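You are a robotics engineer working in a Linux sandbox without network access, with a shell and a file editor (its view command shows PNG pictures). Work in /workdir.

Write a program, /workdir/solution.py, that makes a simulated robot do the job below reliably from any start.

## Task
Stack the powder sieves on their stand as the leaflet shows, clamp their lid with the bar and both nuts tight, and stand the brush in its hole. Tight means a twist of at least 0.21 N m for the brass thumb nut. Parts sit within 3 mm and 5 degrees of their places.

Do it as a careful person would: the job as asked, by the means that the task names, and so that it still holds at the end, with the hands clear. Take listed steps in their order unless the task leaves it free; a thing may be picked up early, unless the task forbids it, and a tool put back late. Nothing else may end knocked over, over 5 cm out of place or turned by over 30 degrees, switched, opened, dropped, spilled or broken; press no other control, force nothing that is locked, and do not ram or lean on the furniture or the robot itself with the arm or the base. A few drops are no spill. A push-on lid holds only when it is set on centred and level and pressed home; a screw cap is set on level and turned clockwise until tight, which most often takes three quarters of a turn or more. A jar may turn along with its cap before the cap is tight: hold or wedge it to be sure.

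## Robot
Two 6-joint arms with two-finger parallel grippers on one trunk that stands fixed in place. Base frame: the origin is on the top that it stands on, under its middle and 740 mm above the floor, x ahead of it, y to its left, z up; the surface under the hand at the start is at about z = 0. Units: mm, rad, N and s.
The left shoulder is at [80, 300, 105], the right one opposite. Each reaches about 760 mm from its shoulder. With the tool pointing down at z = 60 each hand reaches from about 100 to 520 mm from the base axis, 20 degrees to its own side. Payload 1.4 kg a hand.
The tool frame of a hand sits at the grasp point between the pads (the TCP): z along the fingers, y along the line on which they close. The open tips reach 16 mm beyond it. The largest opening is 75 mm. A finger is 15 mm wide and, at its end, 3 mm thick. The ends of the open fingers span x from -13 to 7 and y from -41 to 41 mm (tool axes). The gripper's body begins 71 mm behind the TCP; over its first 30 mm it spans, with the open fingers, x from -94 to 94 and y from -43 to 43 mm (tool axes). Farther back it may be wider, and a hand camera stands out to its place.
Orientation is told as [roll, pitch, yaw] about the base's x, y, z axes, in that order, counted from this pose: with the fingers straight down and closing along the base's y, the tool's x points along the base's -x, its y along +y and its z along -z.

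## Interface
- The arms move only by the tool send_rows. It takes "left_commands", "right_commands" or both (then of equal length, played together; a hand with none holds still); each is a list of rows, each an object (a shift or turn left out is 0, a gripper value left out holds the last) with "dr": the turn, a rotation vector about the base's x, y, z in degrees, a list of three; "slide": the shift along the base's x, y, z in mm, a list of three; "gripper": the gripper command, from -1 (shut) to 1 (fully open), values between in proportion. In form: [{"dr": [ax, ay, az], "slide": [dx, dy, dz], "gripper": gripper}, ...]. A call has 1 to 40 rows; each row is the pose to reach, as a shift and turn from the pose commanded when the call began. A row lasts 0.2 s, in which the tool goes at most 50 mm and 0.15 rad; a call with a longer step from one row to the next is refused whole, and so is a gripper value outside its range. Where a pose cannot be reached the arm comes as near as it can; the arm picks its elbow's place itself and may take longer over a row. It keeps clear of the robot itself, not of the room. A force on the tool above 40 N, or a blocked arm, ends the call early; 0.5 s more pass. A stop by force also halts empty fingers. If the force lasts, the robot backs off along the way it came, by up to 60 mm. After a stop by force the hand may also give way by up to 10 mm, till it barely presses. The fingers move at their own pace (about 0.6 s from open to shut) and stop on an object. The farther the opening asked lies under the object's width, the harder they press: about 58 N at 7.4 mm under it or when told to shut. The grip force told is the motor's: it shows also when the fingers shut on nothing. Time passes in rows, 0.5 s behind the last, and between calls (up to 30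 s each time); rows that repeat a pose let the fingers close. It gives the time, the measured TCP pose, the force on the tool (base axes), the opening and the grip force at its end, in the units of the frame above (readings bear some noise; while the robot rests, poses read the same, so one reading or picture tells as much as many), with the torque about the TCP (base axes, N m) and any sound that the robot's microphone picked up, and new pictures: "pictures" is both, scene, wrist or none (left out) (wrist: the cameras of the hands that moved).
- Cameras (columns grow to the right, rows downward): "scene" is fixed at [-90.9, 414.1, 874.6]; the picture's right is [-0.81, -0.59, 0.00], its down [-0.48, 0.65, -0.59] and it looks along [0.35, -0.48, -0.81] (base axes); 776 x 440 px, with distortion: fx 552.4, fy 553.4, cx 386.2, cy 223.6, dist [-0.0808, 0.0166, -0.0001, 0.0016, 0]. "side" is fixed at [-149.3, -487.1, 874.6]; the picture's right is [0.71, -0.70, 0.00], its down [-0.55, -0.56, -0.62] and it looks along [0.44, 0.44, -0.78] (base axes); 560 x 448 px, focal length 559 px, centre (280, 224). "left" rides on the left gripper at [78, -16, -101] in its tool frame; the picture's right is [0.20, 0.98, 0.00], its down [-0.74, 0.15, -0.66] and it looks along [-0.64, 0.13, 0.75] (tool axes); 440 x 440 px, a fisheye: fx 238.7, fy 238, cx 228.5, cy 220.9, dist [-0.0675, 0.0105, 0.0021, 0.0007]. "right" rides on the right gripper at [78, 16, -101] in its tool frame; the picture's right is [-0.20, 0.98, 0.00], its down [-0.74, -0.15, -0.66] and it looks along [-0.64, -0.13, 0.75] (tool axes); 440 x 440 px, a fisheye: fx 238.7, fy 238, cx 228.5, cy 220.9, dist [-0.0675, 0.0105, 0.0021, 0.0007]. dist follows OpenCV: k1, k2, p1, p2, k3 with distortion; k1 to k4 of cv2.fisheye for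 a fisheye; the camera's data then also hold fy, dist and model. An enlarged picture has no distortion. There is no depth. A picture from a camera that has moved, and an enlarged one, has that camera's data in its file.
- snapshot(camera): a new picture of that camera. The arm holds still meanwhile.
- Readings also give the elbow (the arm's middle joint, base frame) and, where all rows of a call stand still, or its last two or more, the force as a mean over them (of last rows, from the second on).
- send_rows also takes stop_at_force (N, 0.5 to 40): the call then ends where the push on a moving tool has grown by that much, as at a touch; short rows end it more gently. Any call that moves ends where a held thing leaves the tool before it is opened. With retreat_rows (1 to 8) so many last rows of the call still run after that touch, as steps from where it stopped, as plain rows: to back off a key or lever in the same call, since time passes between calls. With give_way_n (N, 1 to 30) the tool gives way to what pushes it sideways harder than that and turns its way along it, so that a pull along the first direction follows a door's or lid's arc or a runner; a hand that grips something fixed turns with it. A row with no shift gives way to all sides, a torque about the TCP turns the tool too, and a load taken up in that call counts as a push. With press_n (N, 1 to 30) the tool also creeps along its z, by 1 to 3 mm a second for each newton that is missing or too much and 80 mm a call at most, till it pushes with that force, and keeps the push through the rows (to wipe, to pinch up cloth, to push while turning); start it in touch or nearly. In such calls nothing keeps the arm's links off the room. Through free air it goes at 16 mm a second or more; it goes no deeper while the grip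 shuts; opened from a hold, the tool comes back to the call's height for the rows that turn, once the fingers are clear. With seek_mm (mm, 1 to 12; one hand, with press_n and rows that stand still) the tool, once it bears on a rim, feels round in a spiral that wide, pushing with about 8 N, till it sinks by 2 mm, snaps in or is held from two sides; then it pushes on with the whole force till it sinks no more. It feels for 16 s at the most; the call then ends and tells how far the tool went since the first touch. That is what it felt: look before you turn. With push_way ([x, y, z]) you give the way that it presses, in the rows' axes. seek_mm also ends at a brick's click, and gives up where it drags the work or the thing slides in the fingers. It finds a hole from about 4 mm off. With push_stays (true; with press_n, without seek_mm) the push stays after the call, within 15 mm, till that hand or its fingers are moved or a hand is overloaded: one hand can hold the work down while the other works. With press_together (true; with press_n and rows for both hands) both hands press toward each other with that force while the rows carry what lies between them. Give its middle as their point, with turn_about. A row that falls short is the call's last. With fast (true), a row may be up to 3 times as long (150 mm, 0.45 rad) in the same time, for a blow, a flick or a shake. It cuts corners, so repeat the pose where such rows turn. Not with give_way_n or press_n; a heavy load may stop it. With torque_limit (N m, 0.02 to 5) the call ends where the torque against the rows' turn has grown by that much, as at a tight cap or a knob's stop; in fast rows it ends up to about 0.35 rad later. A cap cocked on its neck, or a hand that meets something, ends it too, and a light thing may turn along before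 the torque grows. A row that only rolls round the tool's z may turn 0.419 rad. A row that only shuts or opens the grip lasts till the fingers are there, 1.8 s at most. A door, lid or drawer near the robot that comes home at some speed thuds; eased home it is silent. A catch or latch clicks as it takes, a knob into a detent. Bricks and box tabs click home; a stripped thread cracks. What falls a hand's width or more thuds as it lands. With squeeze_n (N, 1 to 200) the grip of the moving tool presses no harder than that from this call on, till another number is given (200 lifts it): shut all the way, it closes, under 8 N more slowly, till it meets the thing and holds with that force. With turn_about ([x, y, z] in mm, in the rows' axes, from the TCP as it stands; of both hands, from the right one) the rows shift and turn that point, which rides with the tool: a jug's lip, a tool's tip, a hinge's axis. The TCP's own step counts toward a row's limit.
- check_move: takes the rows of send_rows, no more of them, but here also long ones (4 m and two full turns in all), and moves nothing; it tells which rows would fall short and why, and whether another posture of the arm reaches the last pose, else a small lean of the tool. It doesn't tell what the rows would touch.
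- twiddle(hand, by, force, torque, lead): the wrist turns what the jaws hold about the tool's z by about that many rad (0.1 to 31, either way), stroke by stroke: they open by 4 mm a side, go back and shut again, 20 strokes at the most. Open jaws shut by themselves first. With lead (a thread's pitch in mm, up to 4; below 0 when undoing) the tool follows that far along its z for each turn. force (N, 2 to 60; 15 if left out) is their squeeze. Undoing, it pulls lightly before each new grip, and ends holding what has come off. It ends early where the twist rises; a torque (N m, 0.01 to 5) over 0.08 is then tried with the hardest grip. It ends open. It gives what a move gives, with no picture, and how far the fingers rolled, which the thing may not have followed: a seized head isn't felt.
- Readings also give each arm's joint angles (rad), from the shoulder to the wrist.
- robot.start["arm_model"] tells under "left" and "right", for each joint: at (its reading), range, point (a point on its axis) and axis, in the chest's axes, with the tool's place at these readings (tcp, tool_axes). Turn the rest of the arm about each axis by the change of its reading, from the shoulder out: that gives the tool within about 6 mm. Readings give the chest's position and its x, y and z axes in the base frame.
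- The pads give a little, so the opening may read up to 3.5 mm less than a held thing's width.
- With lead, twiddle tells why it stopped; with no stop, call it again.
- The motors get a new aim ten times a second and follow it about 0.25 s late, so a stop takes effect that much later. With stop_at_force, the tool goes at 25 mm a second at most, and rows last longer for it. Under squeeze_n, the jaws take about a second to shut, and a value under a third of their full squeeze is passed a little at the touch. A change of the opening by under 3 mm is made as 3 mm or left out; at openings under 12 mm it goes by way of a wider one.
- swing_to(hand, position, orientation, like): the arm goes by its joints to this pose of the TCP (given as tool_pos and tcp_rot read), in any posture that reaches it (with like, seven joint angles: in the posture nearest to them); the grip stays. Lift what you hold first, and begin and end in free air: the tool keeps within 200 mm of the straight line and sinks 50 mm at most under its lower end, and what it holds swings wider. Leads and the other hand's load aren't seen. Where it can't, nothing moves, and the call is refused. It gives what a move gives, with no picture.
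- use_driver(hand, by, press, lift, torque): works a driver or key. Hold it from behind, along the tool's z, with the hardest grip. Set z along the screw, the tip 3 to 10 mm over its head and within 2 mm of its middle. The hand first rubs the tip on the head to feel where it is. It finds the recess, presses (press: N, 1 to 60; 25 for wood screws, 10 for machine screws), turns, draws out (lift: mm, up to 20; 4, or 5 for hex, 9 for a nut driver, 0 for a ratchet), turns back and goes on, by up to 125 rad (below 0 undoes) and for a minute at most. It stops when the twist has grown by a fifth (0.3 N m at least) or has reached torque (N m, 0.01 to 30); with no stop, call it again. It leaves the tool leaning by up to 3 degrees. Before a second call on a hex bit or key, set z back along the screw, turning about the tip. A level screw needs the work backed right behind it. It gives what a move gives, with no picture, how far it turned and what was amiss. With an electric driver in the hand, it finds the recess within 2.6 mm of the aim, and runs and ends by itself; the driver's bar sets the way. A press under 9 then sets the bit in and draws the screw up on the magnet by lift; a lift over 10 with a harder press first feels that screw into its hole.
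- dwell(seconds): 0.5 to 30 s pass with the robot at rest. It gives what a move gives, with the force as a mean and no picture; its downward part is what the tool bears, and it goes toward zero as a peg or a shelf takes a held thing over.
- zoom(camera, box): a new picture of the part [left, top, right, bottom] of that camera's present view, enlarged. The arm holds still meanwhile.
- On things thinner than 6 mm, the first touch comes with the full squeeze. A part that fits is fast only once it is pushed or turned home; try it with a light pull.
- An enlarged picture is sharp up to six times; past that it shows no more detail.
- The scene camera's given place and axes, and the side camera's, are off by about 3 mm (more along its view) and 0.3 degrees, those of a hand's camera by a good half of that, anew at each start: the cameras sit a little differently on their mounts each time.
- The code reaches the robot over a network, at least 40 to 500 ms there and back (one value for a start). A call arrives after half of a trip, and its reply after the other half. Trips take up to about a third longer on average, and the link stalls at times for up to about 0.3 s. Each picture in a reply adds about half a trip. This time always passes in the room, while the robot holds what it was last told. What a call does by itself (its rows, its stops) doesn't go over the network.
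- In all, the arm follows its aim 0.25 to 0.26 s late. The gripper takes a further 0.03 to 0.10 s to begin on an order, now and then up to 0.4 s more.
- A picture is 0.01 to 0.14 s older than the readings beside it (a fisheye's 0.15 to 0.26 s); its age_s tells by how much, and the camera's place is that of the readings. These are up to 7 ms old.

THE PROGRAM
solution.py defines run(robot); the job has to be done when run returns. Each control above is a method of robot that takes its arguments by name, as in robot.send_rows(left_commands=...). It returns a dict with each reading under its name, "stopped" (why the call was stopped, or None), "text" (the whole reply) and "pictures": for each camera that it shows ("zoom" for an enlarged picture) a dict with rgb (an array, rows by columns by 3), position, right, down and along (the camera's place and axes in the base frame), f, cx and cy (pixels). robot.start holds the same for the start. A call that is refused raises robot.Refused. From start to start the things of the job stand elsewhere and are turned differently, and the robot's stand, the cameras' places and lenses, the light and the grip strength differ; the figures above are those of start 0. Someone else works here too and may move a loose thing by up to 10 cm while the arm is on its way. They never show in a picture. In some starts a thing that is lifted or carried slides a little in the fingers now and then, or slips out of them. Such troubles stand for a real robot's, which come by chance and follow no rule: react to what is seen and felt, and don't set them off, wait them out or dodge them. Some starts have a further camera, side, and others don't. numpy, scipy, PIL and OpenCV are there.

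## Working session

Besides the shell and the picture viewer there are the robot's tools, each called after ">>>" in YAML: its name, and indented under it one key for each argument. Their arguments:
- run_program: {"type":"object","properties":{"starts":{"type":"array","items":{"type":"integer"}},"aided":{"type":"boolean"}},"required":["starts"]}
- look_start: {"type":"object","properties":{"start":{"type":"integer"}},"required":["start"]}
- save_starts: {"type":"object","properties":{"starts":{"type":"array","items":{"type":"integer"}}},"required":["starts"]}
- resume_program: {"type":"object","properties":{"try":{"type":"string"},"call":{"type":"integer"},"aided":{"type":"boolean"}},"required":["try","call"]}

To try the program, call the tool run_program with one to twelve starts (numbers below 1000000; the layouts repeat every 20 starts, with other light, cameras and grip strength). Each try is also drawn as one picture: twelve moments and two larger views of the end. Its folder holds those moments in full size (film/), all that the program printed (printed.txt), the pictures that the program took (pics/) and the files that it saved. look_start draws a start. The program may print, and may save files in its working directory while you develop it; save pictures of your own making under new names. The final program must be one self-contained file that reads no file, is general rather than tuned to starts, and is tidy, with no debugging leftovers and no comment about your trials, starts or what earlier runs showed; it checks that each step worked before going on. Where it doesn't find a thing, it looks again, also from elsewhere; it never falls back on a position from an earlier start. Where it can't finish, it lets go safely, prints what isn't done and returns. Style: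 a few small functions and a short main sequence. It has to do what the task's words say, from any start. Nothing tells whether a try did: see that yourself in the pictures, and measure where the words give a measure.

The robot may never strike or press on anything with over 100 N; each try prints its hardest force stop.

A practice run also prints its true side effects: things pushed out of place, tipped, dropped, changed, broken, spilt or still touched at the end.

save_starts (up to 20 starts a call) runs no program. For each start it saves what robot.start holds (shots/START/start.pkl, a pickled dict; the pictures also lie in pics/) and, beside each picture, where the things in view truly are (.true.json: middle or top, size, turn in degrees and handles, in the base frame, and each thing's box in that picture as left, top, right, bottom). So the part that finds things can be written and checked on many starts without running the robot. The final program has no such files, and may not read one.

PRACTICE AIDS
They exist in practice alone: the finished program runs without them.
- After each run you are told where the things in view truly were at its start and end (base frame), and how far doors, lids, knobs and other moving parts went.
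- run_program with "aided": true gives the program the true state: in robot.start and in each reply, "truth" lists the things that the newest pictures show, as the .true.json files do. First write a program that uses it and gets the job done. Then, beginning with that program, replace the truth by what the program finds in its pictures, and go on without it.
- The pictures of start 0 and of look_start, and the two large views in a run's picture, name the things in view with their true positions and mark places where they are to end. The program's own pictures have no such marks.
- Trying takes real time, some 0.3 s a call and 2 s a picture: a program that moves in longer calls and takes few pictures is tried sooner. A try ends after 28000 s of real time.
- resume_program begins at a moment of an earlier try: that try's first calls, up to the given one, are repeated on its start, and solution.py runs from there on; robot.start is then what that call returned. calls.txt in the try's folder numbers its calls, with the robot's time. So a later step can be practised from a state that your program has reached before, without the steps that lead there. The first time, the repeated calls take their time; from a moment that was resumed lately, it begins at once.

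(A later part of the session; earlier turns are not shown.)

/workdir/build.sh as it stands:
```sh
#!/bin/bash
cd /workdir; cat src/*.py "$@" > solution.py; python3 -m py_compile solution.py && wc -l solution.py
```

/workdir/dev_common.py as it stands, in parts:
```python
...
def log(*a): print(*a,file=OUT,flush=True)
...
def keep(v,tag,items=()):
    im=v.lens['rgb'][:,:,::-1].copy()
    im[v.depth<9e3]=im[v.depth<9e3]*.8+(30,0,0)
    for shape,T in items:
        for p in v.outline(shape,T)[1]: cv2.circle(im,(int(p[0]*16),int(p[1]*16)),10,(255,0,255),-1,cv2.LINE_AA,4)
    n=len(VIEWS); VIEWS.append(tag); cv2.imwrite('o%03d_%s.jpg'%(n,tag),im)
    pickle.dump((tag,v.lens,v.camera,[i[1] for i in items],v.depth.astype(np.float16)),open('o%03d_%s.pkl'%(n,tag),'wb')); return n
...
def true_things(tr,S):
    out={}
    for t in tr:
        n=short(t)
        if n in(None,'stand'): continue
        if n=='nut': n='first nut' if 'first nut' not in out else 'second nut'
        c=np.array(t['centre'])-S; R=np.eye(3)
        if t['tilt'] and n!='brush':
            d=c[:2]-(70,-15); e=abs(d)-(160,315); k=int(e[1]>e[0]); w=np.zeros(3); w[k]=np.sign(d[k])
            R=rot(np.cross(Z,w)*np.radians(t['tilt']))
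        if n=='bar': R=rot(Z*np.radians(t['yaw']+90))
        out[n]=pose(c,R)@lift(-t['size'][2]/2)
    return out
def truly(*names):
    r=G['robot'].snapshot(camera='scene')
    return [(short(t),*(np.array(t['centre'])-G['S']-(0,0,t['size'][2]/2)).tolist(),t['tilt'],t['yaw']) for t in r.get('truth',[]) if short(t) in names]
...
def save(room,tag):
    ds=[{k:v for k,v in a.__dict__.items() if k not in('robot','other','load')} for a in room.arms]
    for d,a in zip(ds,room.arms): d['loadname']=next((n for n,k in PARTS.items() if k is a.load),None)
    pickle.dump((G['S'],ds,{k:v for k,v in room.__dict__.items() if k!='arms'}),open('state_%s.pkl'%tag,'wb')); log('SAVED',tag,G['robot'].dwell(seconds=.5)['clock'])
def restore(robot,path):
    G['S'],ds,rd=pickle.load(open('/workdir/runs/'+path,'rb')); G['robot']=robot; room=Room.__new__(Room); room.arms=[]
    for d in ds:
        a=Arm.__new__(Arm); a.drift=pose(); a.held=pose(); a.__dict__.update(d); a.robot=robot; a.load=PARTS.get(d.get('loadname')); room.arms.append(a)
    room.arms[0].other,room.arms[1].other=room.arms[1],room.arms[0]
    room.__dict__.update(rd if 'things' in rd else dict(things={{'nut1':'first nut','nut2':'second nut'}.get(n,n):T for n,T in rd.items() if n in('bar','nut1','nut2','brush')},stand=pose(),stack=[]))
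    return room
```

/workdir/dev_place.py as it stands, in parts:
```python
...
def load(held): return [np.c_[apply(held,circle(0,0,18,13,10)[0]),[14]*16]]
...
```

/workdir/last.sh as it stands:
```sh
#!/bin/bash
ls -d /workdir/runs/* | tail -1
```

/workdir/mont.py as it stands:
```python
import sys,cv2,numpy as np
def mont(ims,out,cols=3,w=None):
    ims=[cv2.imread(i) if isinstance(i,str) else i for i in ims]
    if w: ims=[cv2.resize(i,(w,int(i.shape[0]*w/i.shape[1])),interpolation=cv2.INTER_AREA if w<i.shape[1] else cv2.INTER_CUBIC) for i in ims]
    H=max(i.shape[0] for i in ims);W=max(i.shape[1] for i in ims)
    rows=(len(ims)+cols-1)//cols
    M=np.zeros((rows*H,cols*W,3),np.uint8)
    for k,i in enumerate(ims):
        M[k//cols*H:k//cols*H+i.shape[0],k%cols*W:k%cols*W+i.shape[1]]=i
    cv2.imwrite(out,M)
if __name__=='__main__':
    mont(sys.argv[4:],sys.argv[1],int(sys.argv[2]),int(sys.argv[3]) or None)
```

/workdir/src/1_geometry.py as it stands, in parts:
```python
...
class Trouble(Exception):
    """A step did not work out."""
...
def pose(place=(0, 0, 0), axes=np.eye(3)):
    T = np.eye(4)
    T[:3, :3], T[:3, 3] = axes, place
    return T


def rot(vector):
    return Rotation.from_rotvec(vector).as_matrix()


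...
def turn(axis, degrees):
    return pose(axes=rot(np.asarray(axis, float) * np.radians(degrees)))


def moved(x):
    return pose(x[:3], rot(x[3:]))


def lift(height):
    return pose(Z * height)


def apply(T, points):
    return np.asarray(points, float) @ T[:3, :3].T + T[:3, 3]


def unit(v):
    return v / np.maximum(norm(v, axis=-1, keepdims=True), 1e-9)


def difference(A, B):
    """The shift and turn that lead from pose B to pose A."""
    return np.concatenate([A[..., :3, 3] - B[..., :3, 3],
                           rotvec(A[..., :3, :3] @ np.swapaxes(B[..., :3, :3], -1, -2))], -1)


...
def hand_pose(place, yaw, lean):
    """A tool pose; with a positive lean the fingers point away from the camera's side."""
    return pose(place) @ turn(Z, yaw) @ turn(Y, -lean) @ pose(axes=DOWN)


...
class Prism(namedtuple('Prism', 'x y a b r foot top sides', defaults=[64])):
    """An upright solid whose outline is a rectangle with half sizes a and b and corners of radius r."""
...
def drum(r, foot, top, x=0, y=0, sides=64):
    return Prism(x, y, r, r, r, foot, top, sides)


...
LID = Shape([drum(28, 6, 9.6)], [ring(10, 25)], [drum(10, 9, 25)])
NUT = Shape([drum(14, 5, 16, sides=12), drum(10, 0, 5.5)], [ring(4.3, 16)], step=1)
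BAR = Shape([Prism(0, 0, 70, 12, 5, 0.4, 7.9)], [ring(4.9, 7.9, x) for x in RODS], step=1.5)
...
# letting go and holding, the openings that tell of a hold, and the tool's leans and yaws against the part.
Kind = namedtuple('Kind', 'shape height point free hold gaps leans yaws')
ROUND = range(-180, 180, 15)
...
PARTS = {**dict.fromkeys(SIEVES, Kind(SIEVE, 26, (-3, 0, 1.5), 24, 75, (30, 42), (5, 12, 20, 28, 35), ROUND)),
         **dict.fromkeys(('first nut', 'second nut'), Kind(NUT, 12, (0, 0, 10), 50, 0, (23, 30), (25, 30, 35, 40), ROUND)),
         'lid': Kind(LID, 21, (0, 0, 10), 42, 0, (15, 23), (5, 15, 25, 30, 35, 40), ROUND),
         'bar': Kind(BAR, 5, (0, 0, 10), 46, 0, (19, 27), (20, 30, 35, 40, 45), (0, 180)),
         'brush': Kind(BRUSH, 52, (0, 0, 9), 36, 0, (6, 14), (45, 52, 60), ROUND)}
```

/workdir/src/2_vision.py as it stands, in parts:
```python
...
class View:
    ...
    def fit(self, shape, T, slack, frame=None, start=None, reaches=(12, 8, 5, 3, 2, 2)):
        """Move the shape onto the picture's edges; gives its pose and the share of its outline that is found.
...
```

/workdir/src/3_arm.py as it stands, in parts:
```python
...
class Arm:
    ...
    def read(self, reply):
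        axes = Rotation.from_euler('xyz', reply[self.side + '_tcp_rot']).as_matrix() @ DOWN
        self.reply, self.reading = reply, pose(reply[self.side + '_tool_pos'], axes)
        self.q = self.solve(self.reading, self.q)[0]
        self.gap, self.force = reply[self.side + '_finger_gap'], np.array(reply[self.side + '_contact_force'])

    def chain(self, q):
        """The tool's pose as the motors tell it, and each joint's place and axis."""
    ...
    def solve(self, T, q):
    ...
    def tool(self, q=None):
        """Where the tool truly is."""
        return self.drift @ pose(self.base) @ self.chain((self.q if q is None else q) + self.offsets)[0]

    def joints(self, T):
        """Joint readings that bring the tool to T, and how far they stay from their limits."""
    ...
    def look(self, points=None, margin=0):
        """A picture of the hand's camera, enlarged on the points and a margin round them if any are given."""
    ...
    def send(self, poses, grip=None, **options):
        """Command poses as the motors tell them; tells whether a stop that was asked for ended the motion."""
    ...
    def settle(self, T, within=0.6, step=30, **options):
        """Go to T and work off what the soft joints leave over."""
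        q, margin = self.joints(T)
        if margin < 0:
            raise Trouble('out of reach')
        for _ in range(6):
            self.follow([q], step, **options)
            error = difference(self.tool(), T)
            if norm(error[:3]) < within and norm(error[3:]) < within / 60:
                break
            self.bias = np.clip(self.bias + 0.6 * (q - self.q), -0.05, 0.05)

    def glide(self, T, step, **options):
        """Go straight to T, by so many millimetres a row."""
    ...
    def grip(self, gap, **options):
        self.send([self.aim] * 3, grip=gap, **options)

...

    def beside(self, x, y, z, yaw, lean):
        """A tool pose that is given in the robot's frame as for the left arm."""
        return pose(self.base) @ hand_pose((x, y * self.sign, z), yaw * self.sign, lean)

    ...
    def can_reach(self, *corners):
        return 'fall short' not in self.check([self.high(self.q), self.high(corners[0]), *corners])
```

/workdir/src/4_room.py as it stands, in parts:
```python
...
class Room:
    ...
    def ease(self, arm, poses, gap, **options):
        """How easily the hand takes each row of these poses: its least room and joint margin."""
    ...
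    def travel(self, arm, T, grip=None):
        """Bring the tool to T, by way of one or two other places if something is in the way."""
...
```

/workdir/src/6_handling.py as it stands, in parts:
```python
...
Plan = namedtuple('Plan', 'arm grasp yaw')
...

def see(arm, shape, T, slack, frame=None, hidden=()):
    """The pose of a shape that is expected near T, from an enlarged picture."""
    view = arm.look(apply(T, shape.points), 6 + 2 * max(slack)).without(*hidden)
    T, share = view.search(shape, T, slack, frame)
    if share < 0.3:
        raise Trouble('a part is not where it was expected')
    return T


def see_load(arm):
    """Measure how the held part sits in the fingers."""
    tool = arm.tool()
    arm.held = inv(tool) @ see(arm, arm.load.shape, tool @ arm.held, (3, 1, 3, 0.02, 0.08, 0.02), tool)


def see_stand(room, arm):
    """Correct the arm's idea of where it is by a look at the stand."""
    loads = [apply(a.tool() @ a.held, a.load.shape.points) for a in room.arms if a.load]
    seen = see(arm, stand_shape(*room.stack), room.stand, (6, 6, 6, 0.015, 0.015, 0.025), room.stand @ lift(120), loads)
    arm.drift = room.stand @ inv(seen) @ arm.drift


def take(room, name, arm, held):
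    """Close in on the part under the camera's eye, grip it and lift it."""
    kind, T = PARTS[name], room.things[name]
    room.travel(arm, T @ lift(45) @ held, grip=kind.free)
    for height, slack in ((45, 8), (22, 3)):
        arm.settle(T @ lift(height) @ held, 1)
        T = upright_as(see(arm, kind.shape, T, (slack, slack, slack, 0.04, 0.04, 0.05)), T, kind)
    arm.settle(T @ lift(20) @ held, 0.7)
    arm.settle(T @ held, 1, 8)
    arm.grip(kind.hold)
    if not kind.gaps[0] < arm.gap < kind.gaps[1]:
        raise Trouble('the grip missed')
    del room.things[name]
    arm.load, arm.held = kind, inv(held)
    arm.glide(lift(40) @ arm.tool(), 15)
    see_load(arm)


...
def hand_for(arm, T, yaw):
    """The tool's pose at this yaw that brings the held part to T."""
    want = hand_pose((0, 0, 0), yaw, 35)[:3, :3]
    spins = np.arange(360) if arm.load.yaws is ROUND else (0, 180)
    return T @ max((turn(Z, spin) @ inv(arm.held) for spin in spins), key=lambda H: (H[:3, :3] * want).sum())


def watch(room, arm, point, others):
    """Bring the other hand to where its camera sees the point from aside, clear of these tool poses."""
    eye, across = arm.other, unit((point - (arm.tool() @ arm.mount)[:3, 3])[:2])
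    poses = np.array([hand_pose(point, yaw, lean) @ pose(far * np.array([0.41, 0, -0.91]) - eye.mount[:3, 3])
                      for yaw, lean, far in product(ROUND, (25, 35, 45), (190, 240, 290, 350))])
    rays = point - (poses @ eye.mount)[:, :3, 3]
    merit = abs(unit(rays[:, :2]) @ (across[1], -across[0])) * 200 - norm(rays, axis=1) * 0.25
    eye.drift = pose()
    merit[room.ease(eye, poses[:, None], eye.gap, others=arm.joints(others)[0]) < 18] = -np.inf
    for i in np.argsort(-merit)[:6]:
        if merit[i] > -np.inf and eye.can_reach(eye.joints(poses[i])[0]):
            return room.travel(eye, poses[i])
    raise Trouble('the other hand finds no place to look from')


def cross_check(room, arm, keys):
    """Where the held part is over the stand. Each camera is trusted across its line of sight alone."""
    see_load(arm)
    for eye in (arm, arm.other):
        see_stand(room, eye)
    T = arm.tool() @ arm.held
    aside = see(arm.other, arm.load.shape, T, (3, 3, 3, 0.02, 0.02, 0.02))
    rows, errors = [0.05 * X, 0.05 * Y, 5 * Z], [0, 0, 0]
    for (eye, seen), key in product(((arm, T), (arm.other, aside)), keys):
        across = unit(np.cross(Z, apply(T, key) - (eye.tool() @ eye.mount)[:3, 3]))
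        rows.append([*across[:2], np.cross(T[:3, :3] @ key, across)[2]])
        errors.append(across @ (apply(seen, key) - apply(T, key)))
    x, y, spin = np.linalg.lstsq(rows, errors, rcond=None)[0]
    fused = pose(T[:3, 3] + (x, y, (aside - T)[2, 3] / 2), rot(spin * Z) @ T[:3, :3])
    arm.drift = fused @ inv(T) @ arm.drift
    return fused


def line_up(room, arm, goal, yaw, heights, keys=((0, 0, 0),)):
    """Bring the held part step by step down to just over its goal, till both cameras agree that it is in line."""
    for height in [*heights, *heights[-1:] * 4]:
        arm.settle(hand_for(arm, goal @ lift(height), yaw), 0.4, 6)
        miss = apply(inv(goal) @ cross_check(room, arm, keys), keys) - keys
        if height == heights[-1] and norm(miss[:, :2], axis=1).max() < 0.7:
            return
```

View /tmp/m.png

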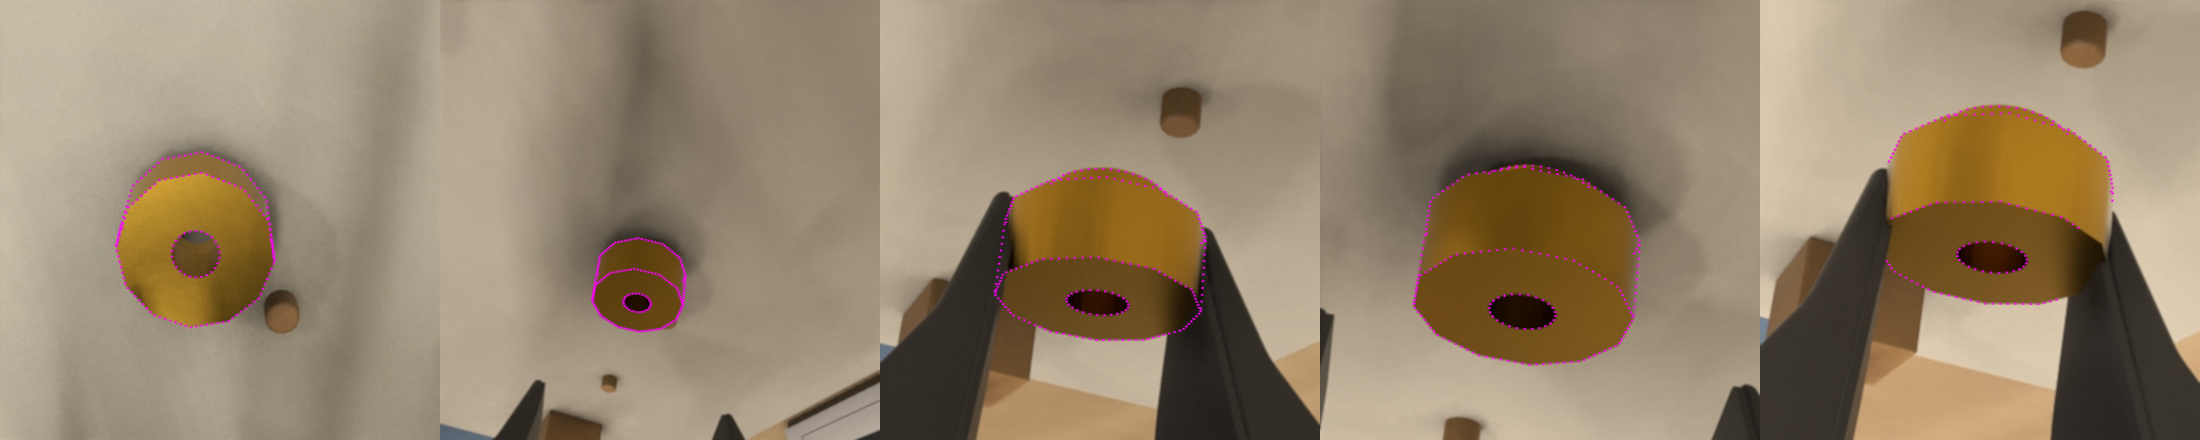

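```bash
cd /workdir && sed -i 's/drum(10, 0, 5.5)\], \[ring(4.3, 16)\]/drum(8.4, 0.3, 5.5)], [ring(4.2, 16)]/' src/1_geometry.py && python3 - <<'E'
s=open('src/6_handling.py').read()
a=s.index('Plan = ');b=s.index('def see(')
s=s[:a]+'''Plan = namedtuple('Plan', 'arm lean take_yaw put_yaw')


def grasp(kind, yaw, lean):
    """The tool's pose in the frame of a part that it holds."""
    return hand_pose((0, 0, kind.height), yaw, lean) @ pose(-np.array(kind.point))


def plan(room, name, goal, way, yaws):
    """An arm and grasp that suit both the part's place and these offsets from its goal, if there are any."""
    kind, start, options = PARTS[name], room.things[name], []
    gap = max(kind.free, 36)
    for arm, lean in product(room.arms, kind.leans):
        grasps, ends = (np.array([grasp(kind, yaw, lean) for yaw in among]) for among in (kind.yaws, yaws))
        put = room.ease(arm, np.stack([goal @ pose(offset) @ ends for offset in way], 1), gap, skip=[name])
        if put.max() > 0:
            take = room.ease(arm, np.stack([start @ lift(h) @ grasps for h in (0, 45)], 1), gap, skip=[name])
            options += [(min(take[i], put.max(), 14) + 0.05 * (min(take[i], 40) + min(put.max(), 40)),
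                         Plan(arm, lean, kind.yaws[i], yaws[put.argmax()])) for i in np.argsort(-take)[:3]]
    for merit, option in sorted(options, key=lambda option: -option[0])[:8]:
        poses = [start @ lift(h) @ grasp(kind, option.take_yaw, option.lean) for h in (45, 0)]
        if merit > 8 and option.arm.can_reach(*option.arm.joints(poses)[0]):
            return option


'''+s[b:]
a=s.index('def see_load(');b=s.index('def see_stand(')
s=s[:a]+'''def see_load(arm):
    """Measure how the held part sits in the fingers."""
    T = arm.tool() @ arm.held
    arm.held = inv(arm.tool()) @ see(arm, arm.load.shape, T, (3, 1, 3, 0.02, 0.08, arm.load.spin),
                                     T @ lift(arm.load.height))


'''+s[b:]
a=s.index('def take(');b=s.index('def watch(')
s=s[:a]+'''def take(room, name, arm, lean, yaw):
    """Close in on the part under the camera's eye, grip it and lift it."""
    kind = PARTS[name]
    T = seen = room.things[name] @ turn(Z, yaw)
    hand = grasp(kind, 0, lean)
    room.travel(arm, T @ lift(45) @ hand, grip=kind.free)
    for height, slack in ((45, 8), (22, 3)):
        arm.settle(T @ lift(height) @ hand, 1)
        seen = see(arm, kind.shape, seen, (slack, slack, slack, 0.04, 0.04, max(kind.spin, 0.05)))
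        T = turned_like(seen, T) if kind.yaws is ROUND else seen
    arm.settle(T @ lift(20) @ hand, 0.7)
    arm.settle(T @ hand, 1, 8)
    arm.grip(kind.hold)
    if not kind.gaps[0] < arm.gap < kind.gaps[1]:
        raise Trouble('the grip missed')
    del room.things[name]
    arm.load, arm.held = kind, inv(hand)
    arm.glide(lift(40) @ arm.tool(), 15)
    see_load(arm)


def turned_like(T, other):
    """T, turned about its own axis to match the other pose."""
    return T @ moved(difference(inv(T) @ other, pose()) * (0, 0, 0, 0, 0, 1))


'''+s[b:]
s=s.replace("def line_up(room, arm, goal, yaw, heights","def line_up(room, arm, goal, heights").replace("hand_for(arm, goal @ lift(height), yaw)","arm.carrying(goal @ lift(height))")
s=s.replace("(3, 3, 3, 0.02, 0.02, 0.02))","(3, 3, 3, 0.02, 0.02, 0.03))")
s=s.replace("miss = apply(inv(goal) @ cross_check(room, arm, keys), keys) - keys","miss = apply(inv(goal) @ cross_check(room, arm, keys), keys) - keys")
open('src/6_handling.py','w').write(s)
s=open('src/3_arm.py').read()
s=s.replace('''    def beside(''','''    def carrying(self, T):
        """The tool's pose that brings the held part to T."""
        return T @ inv(self.held)

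    def beside(''')
open('src/3_arm.py','w').write(s)
g=open('src/1_geometry.py').read()
g=g.replace("Kind = namedtuple('Kind', 'shape height point free hold gaps leans yaws')","Kind = namedtuple('Kind', 'shape height point free hold gaps leans yaws spin', defaults=[0.01])").replace("(25, 30, 35, 40), ROUND))","(25, 30, 35, 40), ROUND, 0.15))")
open('src/1_geometry.py','w').write(g)
c=open('dev_common.py').read().replace("R=rot(Z*np.radians(t['yaw']+90))","R=rot(Z*np.radians(t['yaw']))")
open('dev_common.py','w').write(c)
E
cat > dev_exp.py <<'E'

def peek(room,a,goal,tag):
    v=a.other.look(apply(goal@lift(8),NUT.points),22); keep(v,tag)
def run(robot):
    room=restore(robot,'020_start2/state_bar.pkl'); G['truth']=1; room.stack=[drum(28,32,184),drum(10,184,200),Prism(0,0,12,70,5,200,208)]
    base=pose((0,55,208)); name='first nut'; a=room.arms[0]
    both=room.arms; room.arms=[a]; p=plan(room,name,base,[(0,0,35),(0,0,0)],[-15]); room.arms=both; log(p)
    take(room,name,*p[:3]); goal=base@turn(Z,p.put_yaw)
    room.travel(a,a.carrying(goal@lift(35))); see_stand(room,a)
    watch(room,a,apply(goal,(0,0,15)),[a.carrying(base@lift(h)@turn(Z,y)) for h in(0,30) for y in(0,-45,-85)])
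    line_up(room,a,goal,(24,18)); peek(room,a,goal,'hover'); save(room,'hover')
    for h in(15,12,9,6):
        r=a.glide(a.carrying(goal@lift(h)),1,stop_at_force=10); log('down',h,r,a.force,(a.tool()@a.held)[:3,3]); T=cross_check(room,a,[(0,0,0)]); peek(room,a,goal,'down')
        if r or T[2,3]>208+h+1.5: break
    save(room,'down')
E
./build.sh dev_common.py dev_exp.py
```

```text
781 solution.py
```

>>> resume_program:
  try: "020_start2"
  call: 604
  aided: true

```text
start 2: the program crashed; ended at 718 s after 103 calls; force stops 0; side effects: ss nut0 is still touched; picture: runs/022_start2/film.png
truly, at the start (base frame, mm): steel sieve pan middle [208.0, -171.0, 25.0], turned 29.0 degrees; white powder sieve middle [155.0, 148.0, 13.0], turned 101.0 degrees; blue powder sieve middle [335.0, -288.0, 25.0], turned -66.0 degrees; yellow powder sieve middle [361.0, 337.0, 21.0], turned -82.0 degrees; green powder sieve middle [340.0, -160.0, 25.0], turned -90.0 degrees; red powder sieve middle [230.0, 269.0, 25.0], turned 81.0 degrees; black powder sieve middle [441.0, 20.0, 25.0], turned 86.0 degrees; sieve lid middle [181.0, -320.0, 20.0], turned -70.0 degrees; clamp bar middle [420.0, 220.0, 28.0], turned -90.0 degrees; sieve brush middle [420.0, -258.0, 61.0], turned -90.0 degrees; brass thumb nut middle [402.0, -124.0, 20.0], turned 89.0 degrees; brass thumb nut middle [493.0, -53.0, 20.0], turned -63.0 degrees; cream work board middle [350.0, 10.0, 17.0], turned -90.0 degrees; sieve stand middle [280.0, 10.0, 117.0], turned -90.0 degrees; divider middle [315.0, -600.0, 34.0], turned 0.0 degrees; slotted block middle [315.0, -600.0, 10.0], turned 0.0 degrees
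truly, at the end (base frame, mm): steel sieve pan middle [280.0, 25.0, 47.0], turned 44.0 degrees; white powder sieve middle [280.0, 25.0, 67.0], turned 121.0 degrees; blue powder sieve middle [281.0, 25.0, 87.0], turned -29.0 degrees; yellow powder sieve middle [280.0, 25.0, 107.0], turned -145.0 degrees; green powder sieve middle [280.0, 25.0, 127.0], turned -74.0 degrees; red powder sieve middle [279.0, 25.0, 147.0], turned 34.0 degrees; black powder sieve middle [278.0, 25.0, 167.0], turned 118.0 degrees; sieve lid middle [278.0, 26.0, 187.0], turned -11.0 degrees; clamp bar middle [280.0, 25.0, 204.0], turned -90.0 degrees; sieve brush middle [420.0, -258.0, 61.0], turned -90.0 degrees; brass thumb nut middle [281.0, 80.0, 236.0], turned 150.0 degrees; brass thumb nut middle [493.0, -53.0, 20.0], turned -63.0 degrees; sieve stand middle [280.0, 10.0, 117.0], turned -90.0 degrees; cream work board middle [350.0, 10.0, 17.0], turned -90.0 degrees; leaflet middle [622.0, 10.0, 133.0], turned -90.0 degrees
Traceback (most recent call last):
  File "solution.py", line 777, in run
    line_up(room,a,goal,(24,18)); peek(room,a,goal,'hover'); save(room,'hover')
                                                             ~~~~^^^^^^^^^^^^^^
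  File "solution.py", line 759, in save
    pickle.dump((G['S'],ds,{k:v for k,v in room.__dict__.items() if k!='arms'}),open('state_%s.pkl'%tag,'wb')); log('SAVED',tag,G['robot'].dwell(seconds=.5)['clock'])
    ~~~~~~~~~~~^^^^^^^^^^^^^^^^^^^^^^^^^^^^^^^^^^^^^^^^^^^^^^^^^^^^^^^^^^^^^^^^^^^^^^^^^^^^^^^^^^^^^^^^^^^^^^^
_pickle.PicklingError: Can't pickle <class '<run_path>.Prism'>: import of module '<run_path>' failed
```

```bash
cd $(/workdir/last.sh) && pwd && cut -c1-200 log.txt; cat printed.txt | tail; python3 ../../mont.py /tmp/m.png 5 400 $(ls o*.jpg | tail -15)
```

```text
/workdir/runs/022_start2
Plan(arm=<<run_path>.Arm object at 0x7f71f24506e0>, lean=30, take_yaw=-75, put_yaw=-15)
   see 0 left nut [ 1.9  -2.93  0.55  0.43 -0.18 -0.2 ] 0.74
   see 1 left nut [-0.25 -0.83 -1.34 -0.02  0.25  0.12] 0.68
   see 2 left nut [-0.51  0.23 -0.24  0.01  0.3  -1.02] 0.75
   see 3 left stand [ 3.33  2.45 -2.08  0.29 -0.44  0.28] 0.72
   see 4 left nut [ 0.12  0.01 -0.07  0.08 -0.14 -0.6 ] 0.78
   see 5 left stand [-1.25 -1.13  0.8  -0.17  0.12 -0.06] 0.71
   see 6 right stand [ 2.6   1.11 -1.27  0.2   0.28 -0.28] 0.78
   see 7 right nut [-0.28 -1.17 -0.19 -0.5  -0.3  -0.71] 0.63
  fused [  2.44  54.81 233.48  -0.07  -0.57 -15.52] [('nut', 2.0, 55.0, 234.0, 1, 150.0), ('nut', 213.0, -78.0, 12.0, 0, -63.0)]
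   see 8 left nut [-0.02 -0.    0.01 -0.01 -0.03  0.09] 0.79
   see 9 left stand [-0.91 -0.32  0.54  0.26  0.29 -0.04] 0.73
   see 10 right stand [-0.13 -0.1  -0.24 -0.04  0.06  0.01] 0.78
   see 11 right nut [ 0.68  1.31  0.17 -0.31  0.61 -0.18] 0.71
  fused [  0.95  55.68 225.15  -0.18  -0.39 -14.81] [('nut', 1.0, 56.0, 227.0, 0, 150.0), ('nut', 213.0, -78.0, 12.0, 0, -63.0)]
   see 12 left nut [ 0.01 -0.01 -0.01 -0.05 -0.05 -0.34] 0.78
   see 13 left stand [1.13 0.4  0.25 0.08 0.05 0.16] 0.73
   see 14 right stand [-0.07  0.03 -0.2  -0.01 -0.    0.03] 0.78
   see 15 right nut [ 1.32  3.41 -0.49 -0.29  1.06 -0.18] 0.72
  fused [  0.01  53.98 226.57  -0.32  -0.38 -15.48] [('nut', 0.0, 54.0, 229.0, 0, 150.0), ('nut', 213.0, -78.0, 12.0, 0, -63.0)]
   see 16 left nut [-0.    0.02  0.    0.07 -0.03  0.31] 0.78
   see 17 left stand [-1.21 -1.05 -0.01 -0.11  0.06 -0.25] 0.74
   see 18 right stand [-0.04  0.06 -0.01 -0.02  0.02  0.02] 0.79
   see 19 right nut [ 0.87  1.18  0.28 -0.15  0.45 -0.46] 0.69
  fused [  0.77  55.97 226.55   0.33  -0.21 -14.37] [('nut', 1.0, 56.0, 228.0, 0, 150.0), ('nut', 213.0, -78.0, 12.0, 0, -63.0)]
   see 20 left nut [-0.05 -0.03  0.01 -0.09  0.01 -0.58] 0.79
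   see 21 left stand [ 1.64  0.56  0.03 -0.02 -0.01  0.16] 0.73
   see 22 right stand [-0.02  0.09  0.01 -0.01  0.01  0.01] 0.78
   see 23 right nut [ 1.03  2.44 -0.31 -0.14  0.88 -0.22] 0.72
  fused [ -0.25  53.39 225.61  -0.4   -0.03 -15.64] [('nut', 0.0, 53.0, 228.0, 0, 150.0), ('nut', 213.0, -78.0, 12.0, 0, -63.0)]
   see 24 left nut [ 0.04  0.03 -0.03  0.07 -0.    0.34] 0.79
   see 25 left stand [ 0.63  0.   -0.32  0.08  0.01  0.01] 0.73
   see 26 right stand [-0.07  0.09 -0.01  0.03 -0.02  0.03] 0.78
   see 27 right nut [ 1.35  3.02 -0.35 -0.3   0.81 -0.31] 0.71
  fused [  0.09  54.81 226.05  -0.05  -0.03 -14.67] [('nut', 1.0, 55.0, 228.0, 0, 150.0), ('nut', 213.0, -78.0, 12.0, 0, -63.0)]
  File "<frozen runpy>", line 88, in _run_code
  File "solution.py", line 777, in run
    line_up(room,a,goal,(24,18)); peek(room,a,goal,'hover'); save(room,'hover')
                                                             ~~~~^^^^^^^^^^^^^^
  File "solution.py", line 759, in save
    pickle.dump((G['S'],ds,{k:v for k,v in room.__dict__.items() if k!='arms'}),open('state_%s.pkl'%tag,'wb')); log('SAVED',tag,G['robot'].dwell(seconds=.5)['clock'])
    ~~~~~~~~~~~^^^^^^^^^^^^^^^^^^^^^^^^^^^^^^^^^^^^^^^^^^^^^^^^^^^^^^^^^^^^^^^^^^^^^^^^^^^^^^^^^^^^^^^^^^^^^^^
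_pickle.PicklingError: Can't pickle <class '<run_path>.Prism'>: import of module '<run_path>' failed
```

View /tmp/m.png

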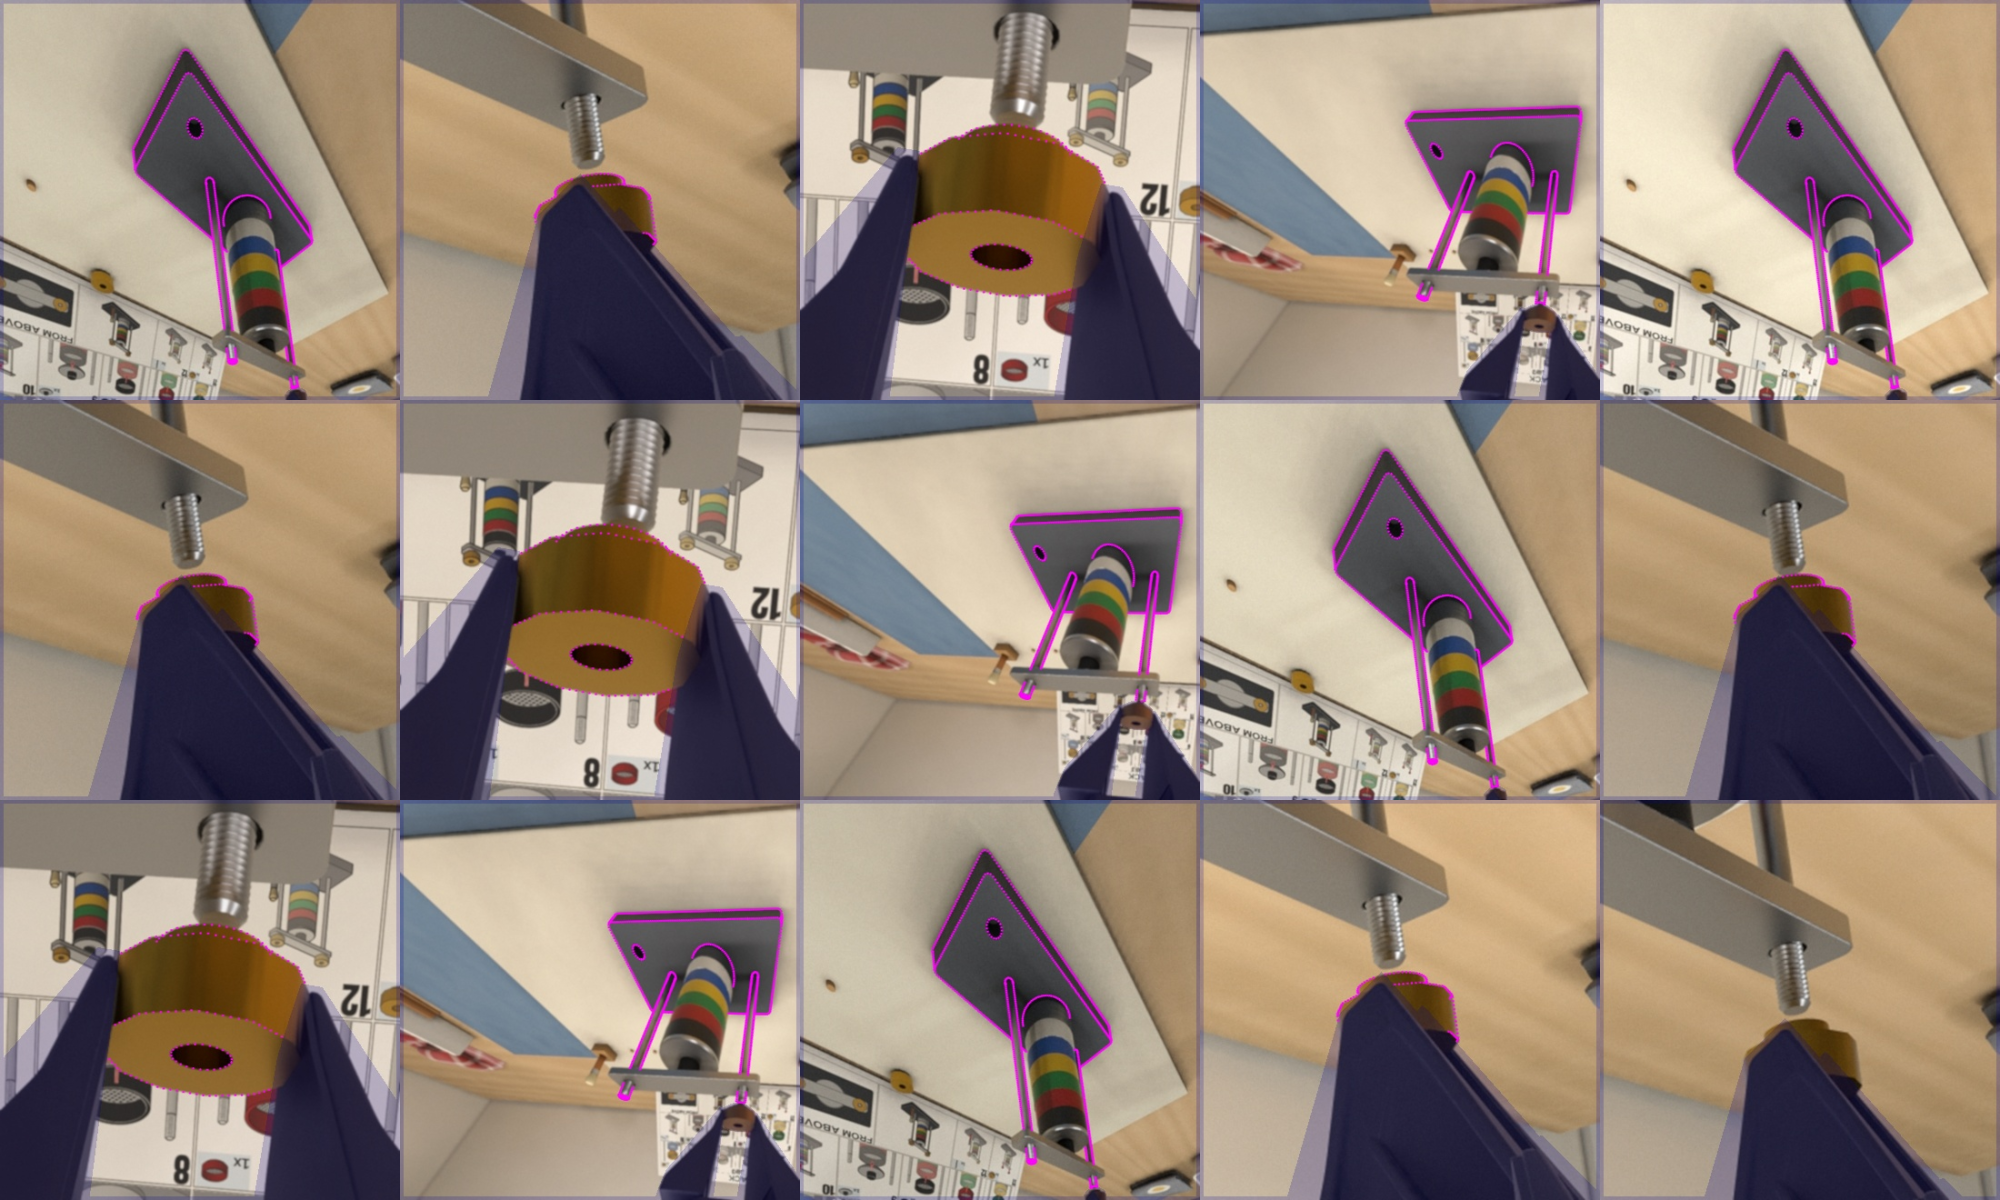

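```bash
cd /workdir && python3 - <<'E'
c=open('dev_common.py').read()
c=c.replace("{k:v for k,v in room.__dict__.items() if k!='arms'})","{k:([tuple(p) for p in v] if k=='stack' else v) for k,v in room.__dict__.items() if k!='arms'})")
c=c.replace("    return room\n","    room.stack=[Prism(*p) for p in room.stack]\n    return room\n")
open('dev_common.py','w').write(c)
E
cat > dev_exp.py <<'E'

def run(robot):
    room=restore(robot,'020_start2/state_bar.pkl'); G['truth']=1; room.stack=[drum(28,32,184),drum(10,184,200),Prism(0,0,12,70,5,200,208)]
    base=pose((0,55,208)); name='first nut'; a=room.arms[0]
    take(room,name,a,30,-75); goal=base@turn(Z,-15)
    room.travel(a,a.carrying(goal@lift(35))); see_stand(room,a)
    watch(room,a,apply(goal,(0,0,15)),[a.carrying(base@lift(h)@turn(Z,y)) for h in(0,30) for y in(0,-45,-85)])
    a.settle(a.carrying(goal@lift(30))); cross_check(room,a,[(0,0,0)]); save(room,'hover')
    T=a.tool()@a.held; off=inv(T)@see(a.other,NUT,T,(3,3,3,.02,.02,.03)); q0=a.q.copy(); qa=a.solve(a.aim,a.q)[0]; log('lag',(qa-q0)*1e3,'bias',a.bias*1e3)
    n=unit(np.cross(Z,T[:3,3]-(a.other.tool()@a.other.mount)[:3,3]))
    for j in range(6):
        for k,d in enumerate((10,12,14,12,10,8,6,4,0,-4,0)):
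            d=d*(1e-3 if j<3 else 2e-3); q=qa.copy(); q[j]+=d; a.send([a.chain(q)[0]]*2); s=''
            if j in(0,3) and k in(2,5,9):
                T=a.tool()@a.held@off; v=a.other.look(apply(T,NUT.points),10); P,_=v.fit(NUT,T,(2,2,2,.002,.002,.002)); s='hidden %.2f'%(n@(P-T)[:3,3])
            log(j,'%5.1f'%(d*1e3),(a.q-q0)*1e3,s)
E
./build.sh dev_common.py dev_exp.py
```

```text
783 solution.py
```

>>> resume_program:
  try: "020_start2"
  call: 604
  aided: true

```text
start 2: the program ran to its end; ended at 742 s after 116 calls; force stops 0; side effects: ss nut0 is still touched; picture: runs/023_start2/film.png
truly, at the start (base frame, mm): steel sieve pan middle [208.0, -171.0, 25.0], turned 29.0 degrees; white powder sieve middle [155.0, 148.0, 13.0], turned 101.0 degrees; blue powder sieve middle [335.0, -288.0, 25.0], turned -66.0 degrees; yellow powder sieve middle [361.0, 337.0, 21.0], turned -82.0 degrees; green powder sieve middle [340.0, -160.0, 25.0], turned -90.0 degrees; red powder sieve middle [230.0, 269.0, 25.0], turned 81.0 degrees; black powder sieve middle [441.0, 20.0, 25.0], turned 86.0 degrees; sieve lid middle [181.0, -320.0, 20.0], turned -70.0 degrees; clamp bar middle [420.0, 220.0, 28.0], turned -90.0 degrees; sieve brush middle [420.0, -258.0, 61.0], turned -90.0 degrees; brass thumb nut middle [402.0, -124.0, 20.0], turned 89.0 degrees; brass thumb nut middle [493.0, -53.0, 20.0], turned -63.0 degrees; cream work board middle [350.0, 10.0, 17.0], turned -90.0 degrees; sieve stand middle [280.0, 10.0, 117.0], turned -90.0 degrees; divider middle [315.0, -600.0, 34.0], turned 0.0 degrees; slotted block middle [315.0, -600.0, 10.0], turned 0.0 degrees
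truly, at the end (base frame, mm): steel sieve pan middle [280.0, 25.0, 47.0], turned 44.0 degrees; white powder sieve middle [280.0, 25.0, 67.0], turned 121.0 degrees; blue powder sieve middle [281.0, 25.0, 87.0], turned -29.0 degrees; yellow powder sieve middle [280.0, 25.0, 107.0], turned -145.0 degrees; green powder sieve middle [280.0, 25.0, 127.0], turned -74.0 degrees; red powder sieve middle [279.0, 25.0, 147.0], turned 34.0 degrees; black powder sieve middle [278.0, 25.0, 167.0], turned 118.0 degrees; sieve lid middle [278.0, 26.0, 187.0], turned -11.0 degrees; clamp bar middle [280.0, 25.0, 204.0], turned -90.0 degrees; sieve brush middle [420.0, -258.0, 61.0], turned -90.0 degrees; brass thumb nut middle [282.0, 80.0, 250.0], turned 149.0 degrees; brass thumb nut middle [493.0, -53.0, 20.0], turned -63.0 degrees; sieve stand middle [280.0, 10.0, 117.0], turned -90.0 degrees; cream work board middle [350.0, 10.0, 17.0], turned -90.0 degrees; leaflet middle [622.0, 10.0, 133.0], turned -90.0 degrees
```

```bash
cd $(/workdir/last.sh) && pwd && cut -c1-200 log.txt | tail -72; cat printed.txt | tail -3; grep dwell calls.txt | tail -1
```

```text
/workdir/runs/023_start2
   see 6 right stand [ 1.02  2.51 -1.61  0.24  0.3  -0.13] 0.77
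   see 7 right nut [ 0.76 -2.09  1.61 -0.57  0.32 -0.81] 0.64
  fused [  1.87  56.16 237.75   0.24  -0.13 -14.67] [('nut', 1.0, 56.0, 239.0, 0, 150.0), ('nut', 213.0, -78.0, 12.0, 0, -63.0)]
SAVED hover 676.0
   see 8 right nut [-0.79 -3.08  0.93 -0.29  0.13 -0.96] 0.64
lag [  6.53  -5.07   6.4  -18.26  15.22 -18.64] bias [  6.2   -4.37   6.12 -15.69   9.41  -9.87]
0  10.0 [11.86 -0.43 -0.15 -1.22 -1.95 -1.57] 
0  12.0 [12.15 -0.63  0.05 -1.13 -1.83 -1.29] 
0  14.0 [13.04 -1.89  1.5  -2.59 -0.11 -1.09] hidden -0.06
0  12.0 [12.11 -3.34  3.47 -0.42 -0.37 -0.86] 
0  10.0 [10.34 -3.37  3.49 -0.34 -0.27 -0.64] 
0   8.0 [ 8.16 -3.07  2.99  0.6   0.3  -2.26] hidden 0.24
0   6.0 [ 7.65 -2.95  2.43  0.88  0.08 -2.76] 
0   4.0 [ 8.54 -4.44  4.57 -1.05  1.8  -2.55] 
0   0.0 [ 5.42 -4.32  5.64 -1.49  2.4  -4.12] 
0  -4.0 [ 0.94 -2.54  3.64  0.13  0.85 -3.93] hidden 0.52
0   0.0 [ 2.94 -2.43  3.99 -0.32  0.85 -3.94] 
1  10.0 [ 0.6   2.54  2.51 -0.85  0.76 -4.84] 
1  12.0 [ 0.6   2.54  2.51 -0.85  0.76 -4.84] 
1  14.0 [-0.63  4.19  2.99 -1.17  1.07 -5.24] 
1  12.0 [-0.17  5.79 -0.94 -0.27  1.27 -3.66] 
1  10.0 [-0.22  6.11 -0.81 -0.73  1.25 -3.7 ] 
1   8.0 [ 0.46  8.24 -7.28 -1.52  2.08 -3.36] 
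1   6.0 [ 0.22  6.81 -4.76 -3.31  1.16 -5.51] 
1   4.0 [-0.2   9.79 -9.92  0.08  2.55 -3.76] 
1   0.0 [ 2.92  4.11 -9.05  0.7   2.91 -2.67] 
1  -4.0 [  2.91   1.94 -10.33   0.43   2.04  -4.07] 
1   0.0 [ 2.86 -1.17 -3.04 -0.69  2.05 -4.66] 
2  10.0 [ 2.67 -3.01  7.94 -2.26  2.13 -5.42] 
2  12.0 [ 3.84 -3.99 15.   -1.46  1.74 -4.4 ] 
2  14.0 [ 1.86 -3.18 14.75  0.34  1.06 -5.21] 
2  12.0 [ 3.15 -3.04 14.26 -0.47  2.93 -4.6 ] 
2  10.0 [-0.39 -2.71  7.04 -0.46  0.37 -5.81] 
2   8.0 [ 2.74 -1.79  0.3   1.1   2.1  -4.77] 
2   6.0 [-1.08  1.27 -5.51 -0.97  1.66 -5.58] 
2   4.0 [ 2.81  2.05 -6.83 -0.15  2.03 -4.71] 
2   0.0 [ 1.9  -0.01 -1.58 -1.41  2.46 -4.78] 
2  -4.0 [ 4.61  0.73 -4.82  0.52  3.42 -4.43] 
2   0.0 [ 3.48 -2.87  0.47 -0.74  2.28 -5.19] 
3  20.0 [-0.56 -4.25 -1.42 12.49  1.76 -6.63] 
3  24.0 [ 0.4  -4.05 -1.48 14.08  3.63 -5.24] 
3  28.0 [ 3.47 -2.47 -2.59 16.55  3.87 -2.36] hidden 0.18
3  24.0 [ 3.47 -2.69 -1.9  16.09  3.87 -2.36] 
3  20.0 [ 4.19 -0.77 -2.88 17.47  3.01 -5.16] 
3  16.0 [ 3.28  0.13 -4.61 17.62  2.31 -5.32] hidden 0.45
3  12.0 [ 2.98 -0.21 -4.05 18.73  3.67 -5.13] 
3   8.0 [ 4.74 -0.62 -5.58 18.25  4.24 -4.53] 
3   0.0 [ 2.94 -1.34 -2.55 13.01  4.19 -5.44] 
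3  -8.0 [-0.01 -2.88  0.96 -0.42  4.64 -4.56] hidden 0.49
3   0.0 [ 5.09 -2.73  0.03 -0.85  6.44 -4.15] 
4  20.0 [-0.8  -2.44 -2.94 -1.82 12.99 -6.59] 
4  24.0 [  0.5    2.81 -13.42   0.73  20.97  -4.29] 
4  28.0 [ 2.27  1.33 -7.5  -0.65 26.99 -4.39] 
4  24.0 [ 1.14  2.4  -9.   -0.61 26.51 -5.48] 
4  20.0 [ 6.69  2.79 -9.48  0.02 27.16 -3.97] 
4  16.0 [ 2.21  1.55 -8.77 -1.4  25.07 -5.92] 
4  12.0 [ 6.51  0.39  0.44 -0.7  26.59 -3.16] 
4   8.0 [ 5.83 -1.68  3.21 -3.86 25.5  -4.65] 
4   0.0 [ 3.08  0.43 -3.66 -1.7  18.42 -5.19] 
4  -8.0 [ 5.06  0.33 -3.76 -1.91 12.01 -5.11] 
4   0.0 [ 6.16  2.12 -8.62 -0.12 13.91 -3.03] 
5  20.0 [  6.12   5.95 -14.29   2.85  13.31   9.38] 
5  24.0 [  5.52   4.74 -12.71   0.84  11.59   8.32] 
5  28.0 [  2.03   2.41 -10.98   0.48  10.77   9.28] 
5  24.0 [  3.14   3.51 -12.02   2.23  12.69  10.84] 
5  20.0 [ 6.22  1.88 -8.06  0.01 12.62  9.24] 
5  16.0 [ 3.22  1.33 -7.45 -0.39 12.2   8.28] 
5  12.0 [ 3.22  1.33 -7.45 -0.39 12.2   8.28] 
5   8.0 [ 2.46 -0.96 -2.31 -0.48 11.98  8.71] 
5   0.0 [ 4.32  0.35 -9.13  0.34 12.32 -0.95] 
5  -8.0 [ 4.01 -0.1  -8.57 -0.53 11.33 -3.18] 
5   0.0 [ 4.01  0.13 -9.27 -0.06 11.32 -3.18] 
647 676.0 s dwell
```

```bash
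cd /workdir && sed -i 's/self.bias + 0.6 \* (q - self.q)/self.bias + 0.35 * (q - self.q)/' src/3_arm.py && cat > dev_exp.py <<'E'

def peek(room,a,goal,tag):
    v=a.other.look(apply(goal@lift(12),NUT.points),16); keep(v,tag)
def rep(a,tag): log(tag,(a.tool()@a.held)[:3,3],a.force,a.reply[a.side+'_moment'],a.gap,truly('nut','stand')[::2])
def run(robot):
    room=restore(robot,'023_start2/state_hover.pkl')
    base=pose((0,55,208)); a=room.arms[0]; goal=base@turn(Z,-15)
    a.settle(a.carrying(goal@lift(19)),.6,6); cross_check(room,a,[(0,0,0)]); a.settle(a.carrying(goal@lift(16)),.6,6); rep(a,'hover'); peek(room,a,goal,'hover')
    for h in(13,11,9,7,5):
        r=a.glide(a.carrying(goal@lift(h)),1); rep(a,'down%d'%h); peek(room,a,goal,'down')
        if (a.tool()@a.held)[2,3]>208+h+2: break
    save(room,'down')
    for y in(-30,-45,-60,-75,-88):
        a.glide(a.carrying(base@lift(h)@turn(Z,y)),5); rep(a,'turn%d'%y); peek(room,a,goal,'turn')
    a.grip(40); rep(a,'open'); peek(room,a,goal,'open'); save(room,'open')
E
./build.sh dev_common.py dev_exp.py
```

```text
782 solution.py
```

>>> resume_program:
  try: "023_start2"
  call: 647
  aided: true

```text
start 2: the program ran to its end; ended at 705 s after 47 calls; force stops 0; side effects: none; picture: runs/024_start2/film.png
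truly, at the start (base frame, mm): steel sieve pan middle [208.0, -171.0, 25.0], turned 29.0 degrees; white powder sieve middle [155.0, 148.0, 13.0], turned 101.0 degrees; blue powder sieve middle [335.0, -288.0, 25.0], turned -66.0 degrees; yellow powder sieve middle [361.0, 337.0, 21.0], turned -82.0 degrees; green powder sieve middle [340.0, -160.0, 25.0], turned -90.0 degrees; red powder sieve middle [230.0, 269.0, 25.0], turned 81.0 degrees; black powder sieve middle [441.0, 20.0, 25.0], turned 86.0 degrees; sieve lid middle [181.0, -320.0, 20.0], turned -70.0 degrees; clamp bar middle [420.0, 220.0, 28.0], turned -90.0 degrees; sieve brush middle [420.0, -258.0, 61.0], turned -90.0 degrees; brass thumb nut middle [402.0, -124.0, 20.0], turned 89.0 degrees; brass thumb nut middle [493.0, -53.0, 20.0], turned -63.0 degrees; cream work board middle [350.0, 10.0, 17.0], turned -90.0 degrees; sieve stand middle [280.0, 10.0, 117.0], turned -90.0 degrees; divider middle [315.0, -600.0, 34.0], turned 0.0 degrees; slotted block middle [315.0, -600.0, 10.0], turned 0.0 degrees
truly, at the end (base frame, mm): steel sieve pan middle [279.0, 25.0, 47.0], turned 44.0 degrees; white powder sieve middle [280.0, 25.0, 67.0], turned 121.0 degrees; blue powder sieve middle [280.0, 25.0, 87.0], turned -29.0 degrees; yellow powder sieve middle [280.0, 25.0, 107.0], turned -145.0 degrees; green powder sieve middle [280.0, 25.0, 127.0], turned -74.0 degrees; red powder sieve middle [279.0, 26.0, 147.0], turned 34.0 degrees; black powder sieve middle [278.0, 26.0, 167.0], turned 119.0 degrees; sieve lid middle [278.0, 26.0, 187.0], turned -11.0 degrees; clamp bar middle [280.0, 25.0, 204.0], turned -90.0 degrees; sieve brush middle [420.0, -258.0, 61.0], turned -90.0 degrees; brass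 thumb nut middle [280.0, 80.0, 223.0], turned 78.0 degrees; brass thumb nut middle [493.0, -53.0, 20.0], turned -63.0 degrees; sieve stand middle [280.0, 10.0, 117.0], turned -90.0 degrees; cream work board middle [350.0, 10.0, 17.0], turned -90.0 degrees; leaflet middle [622.0, 10.0, 133.0], turned -90.0 degrees
```

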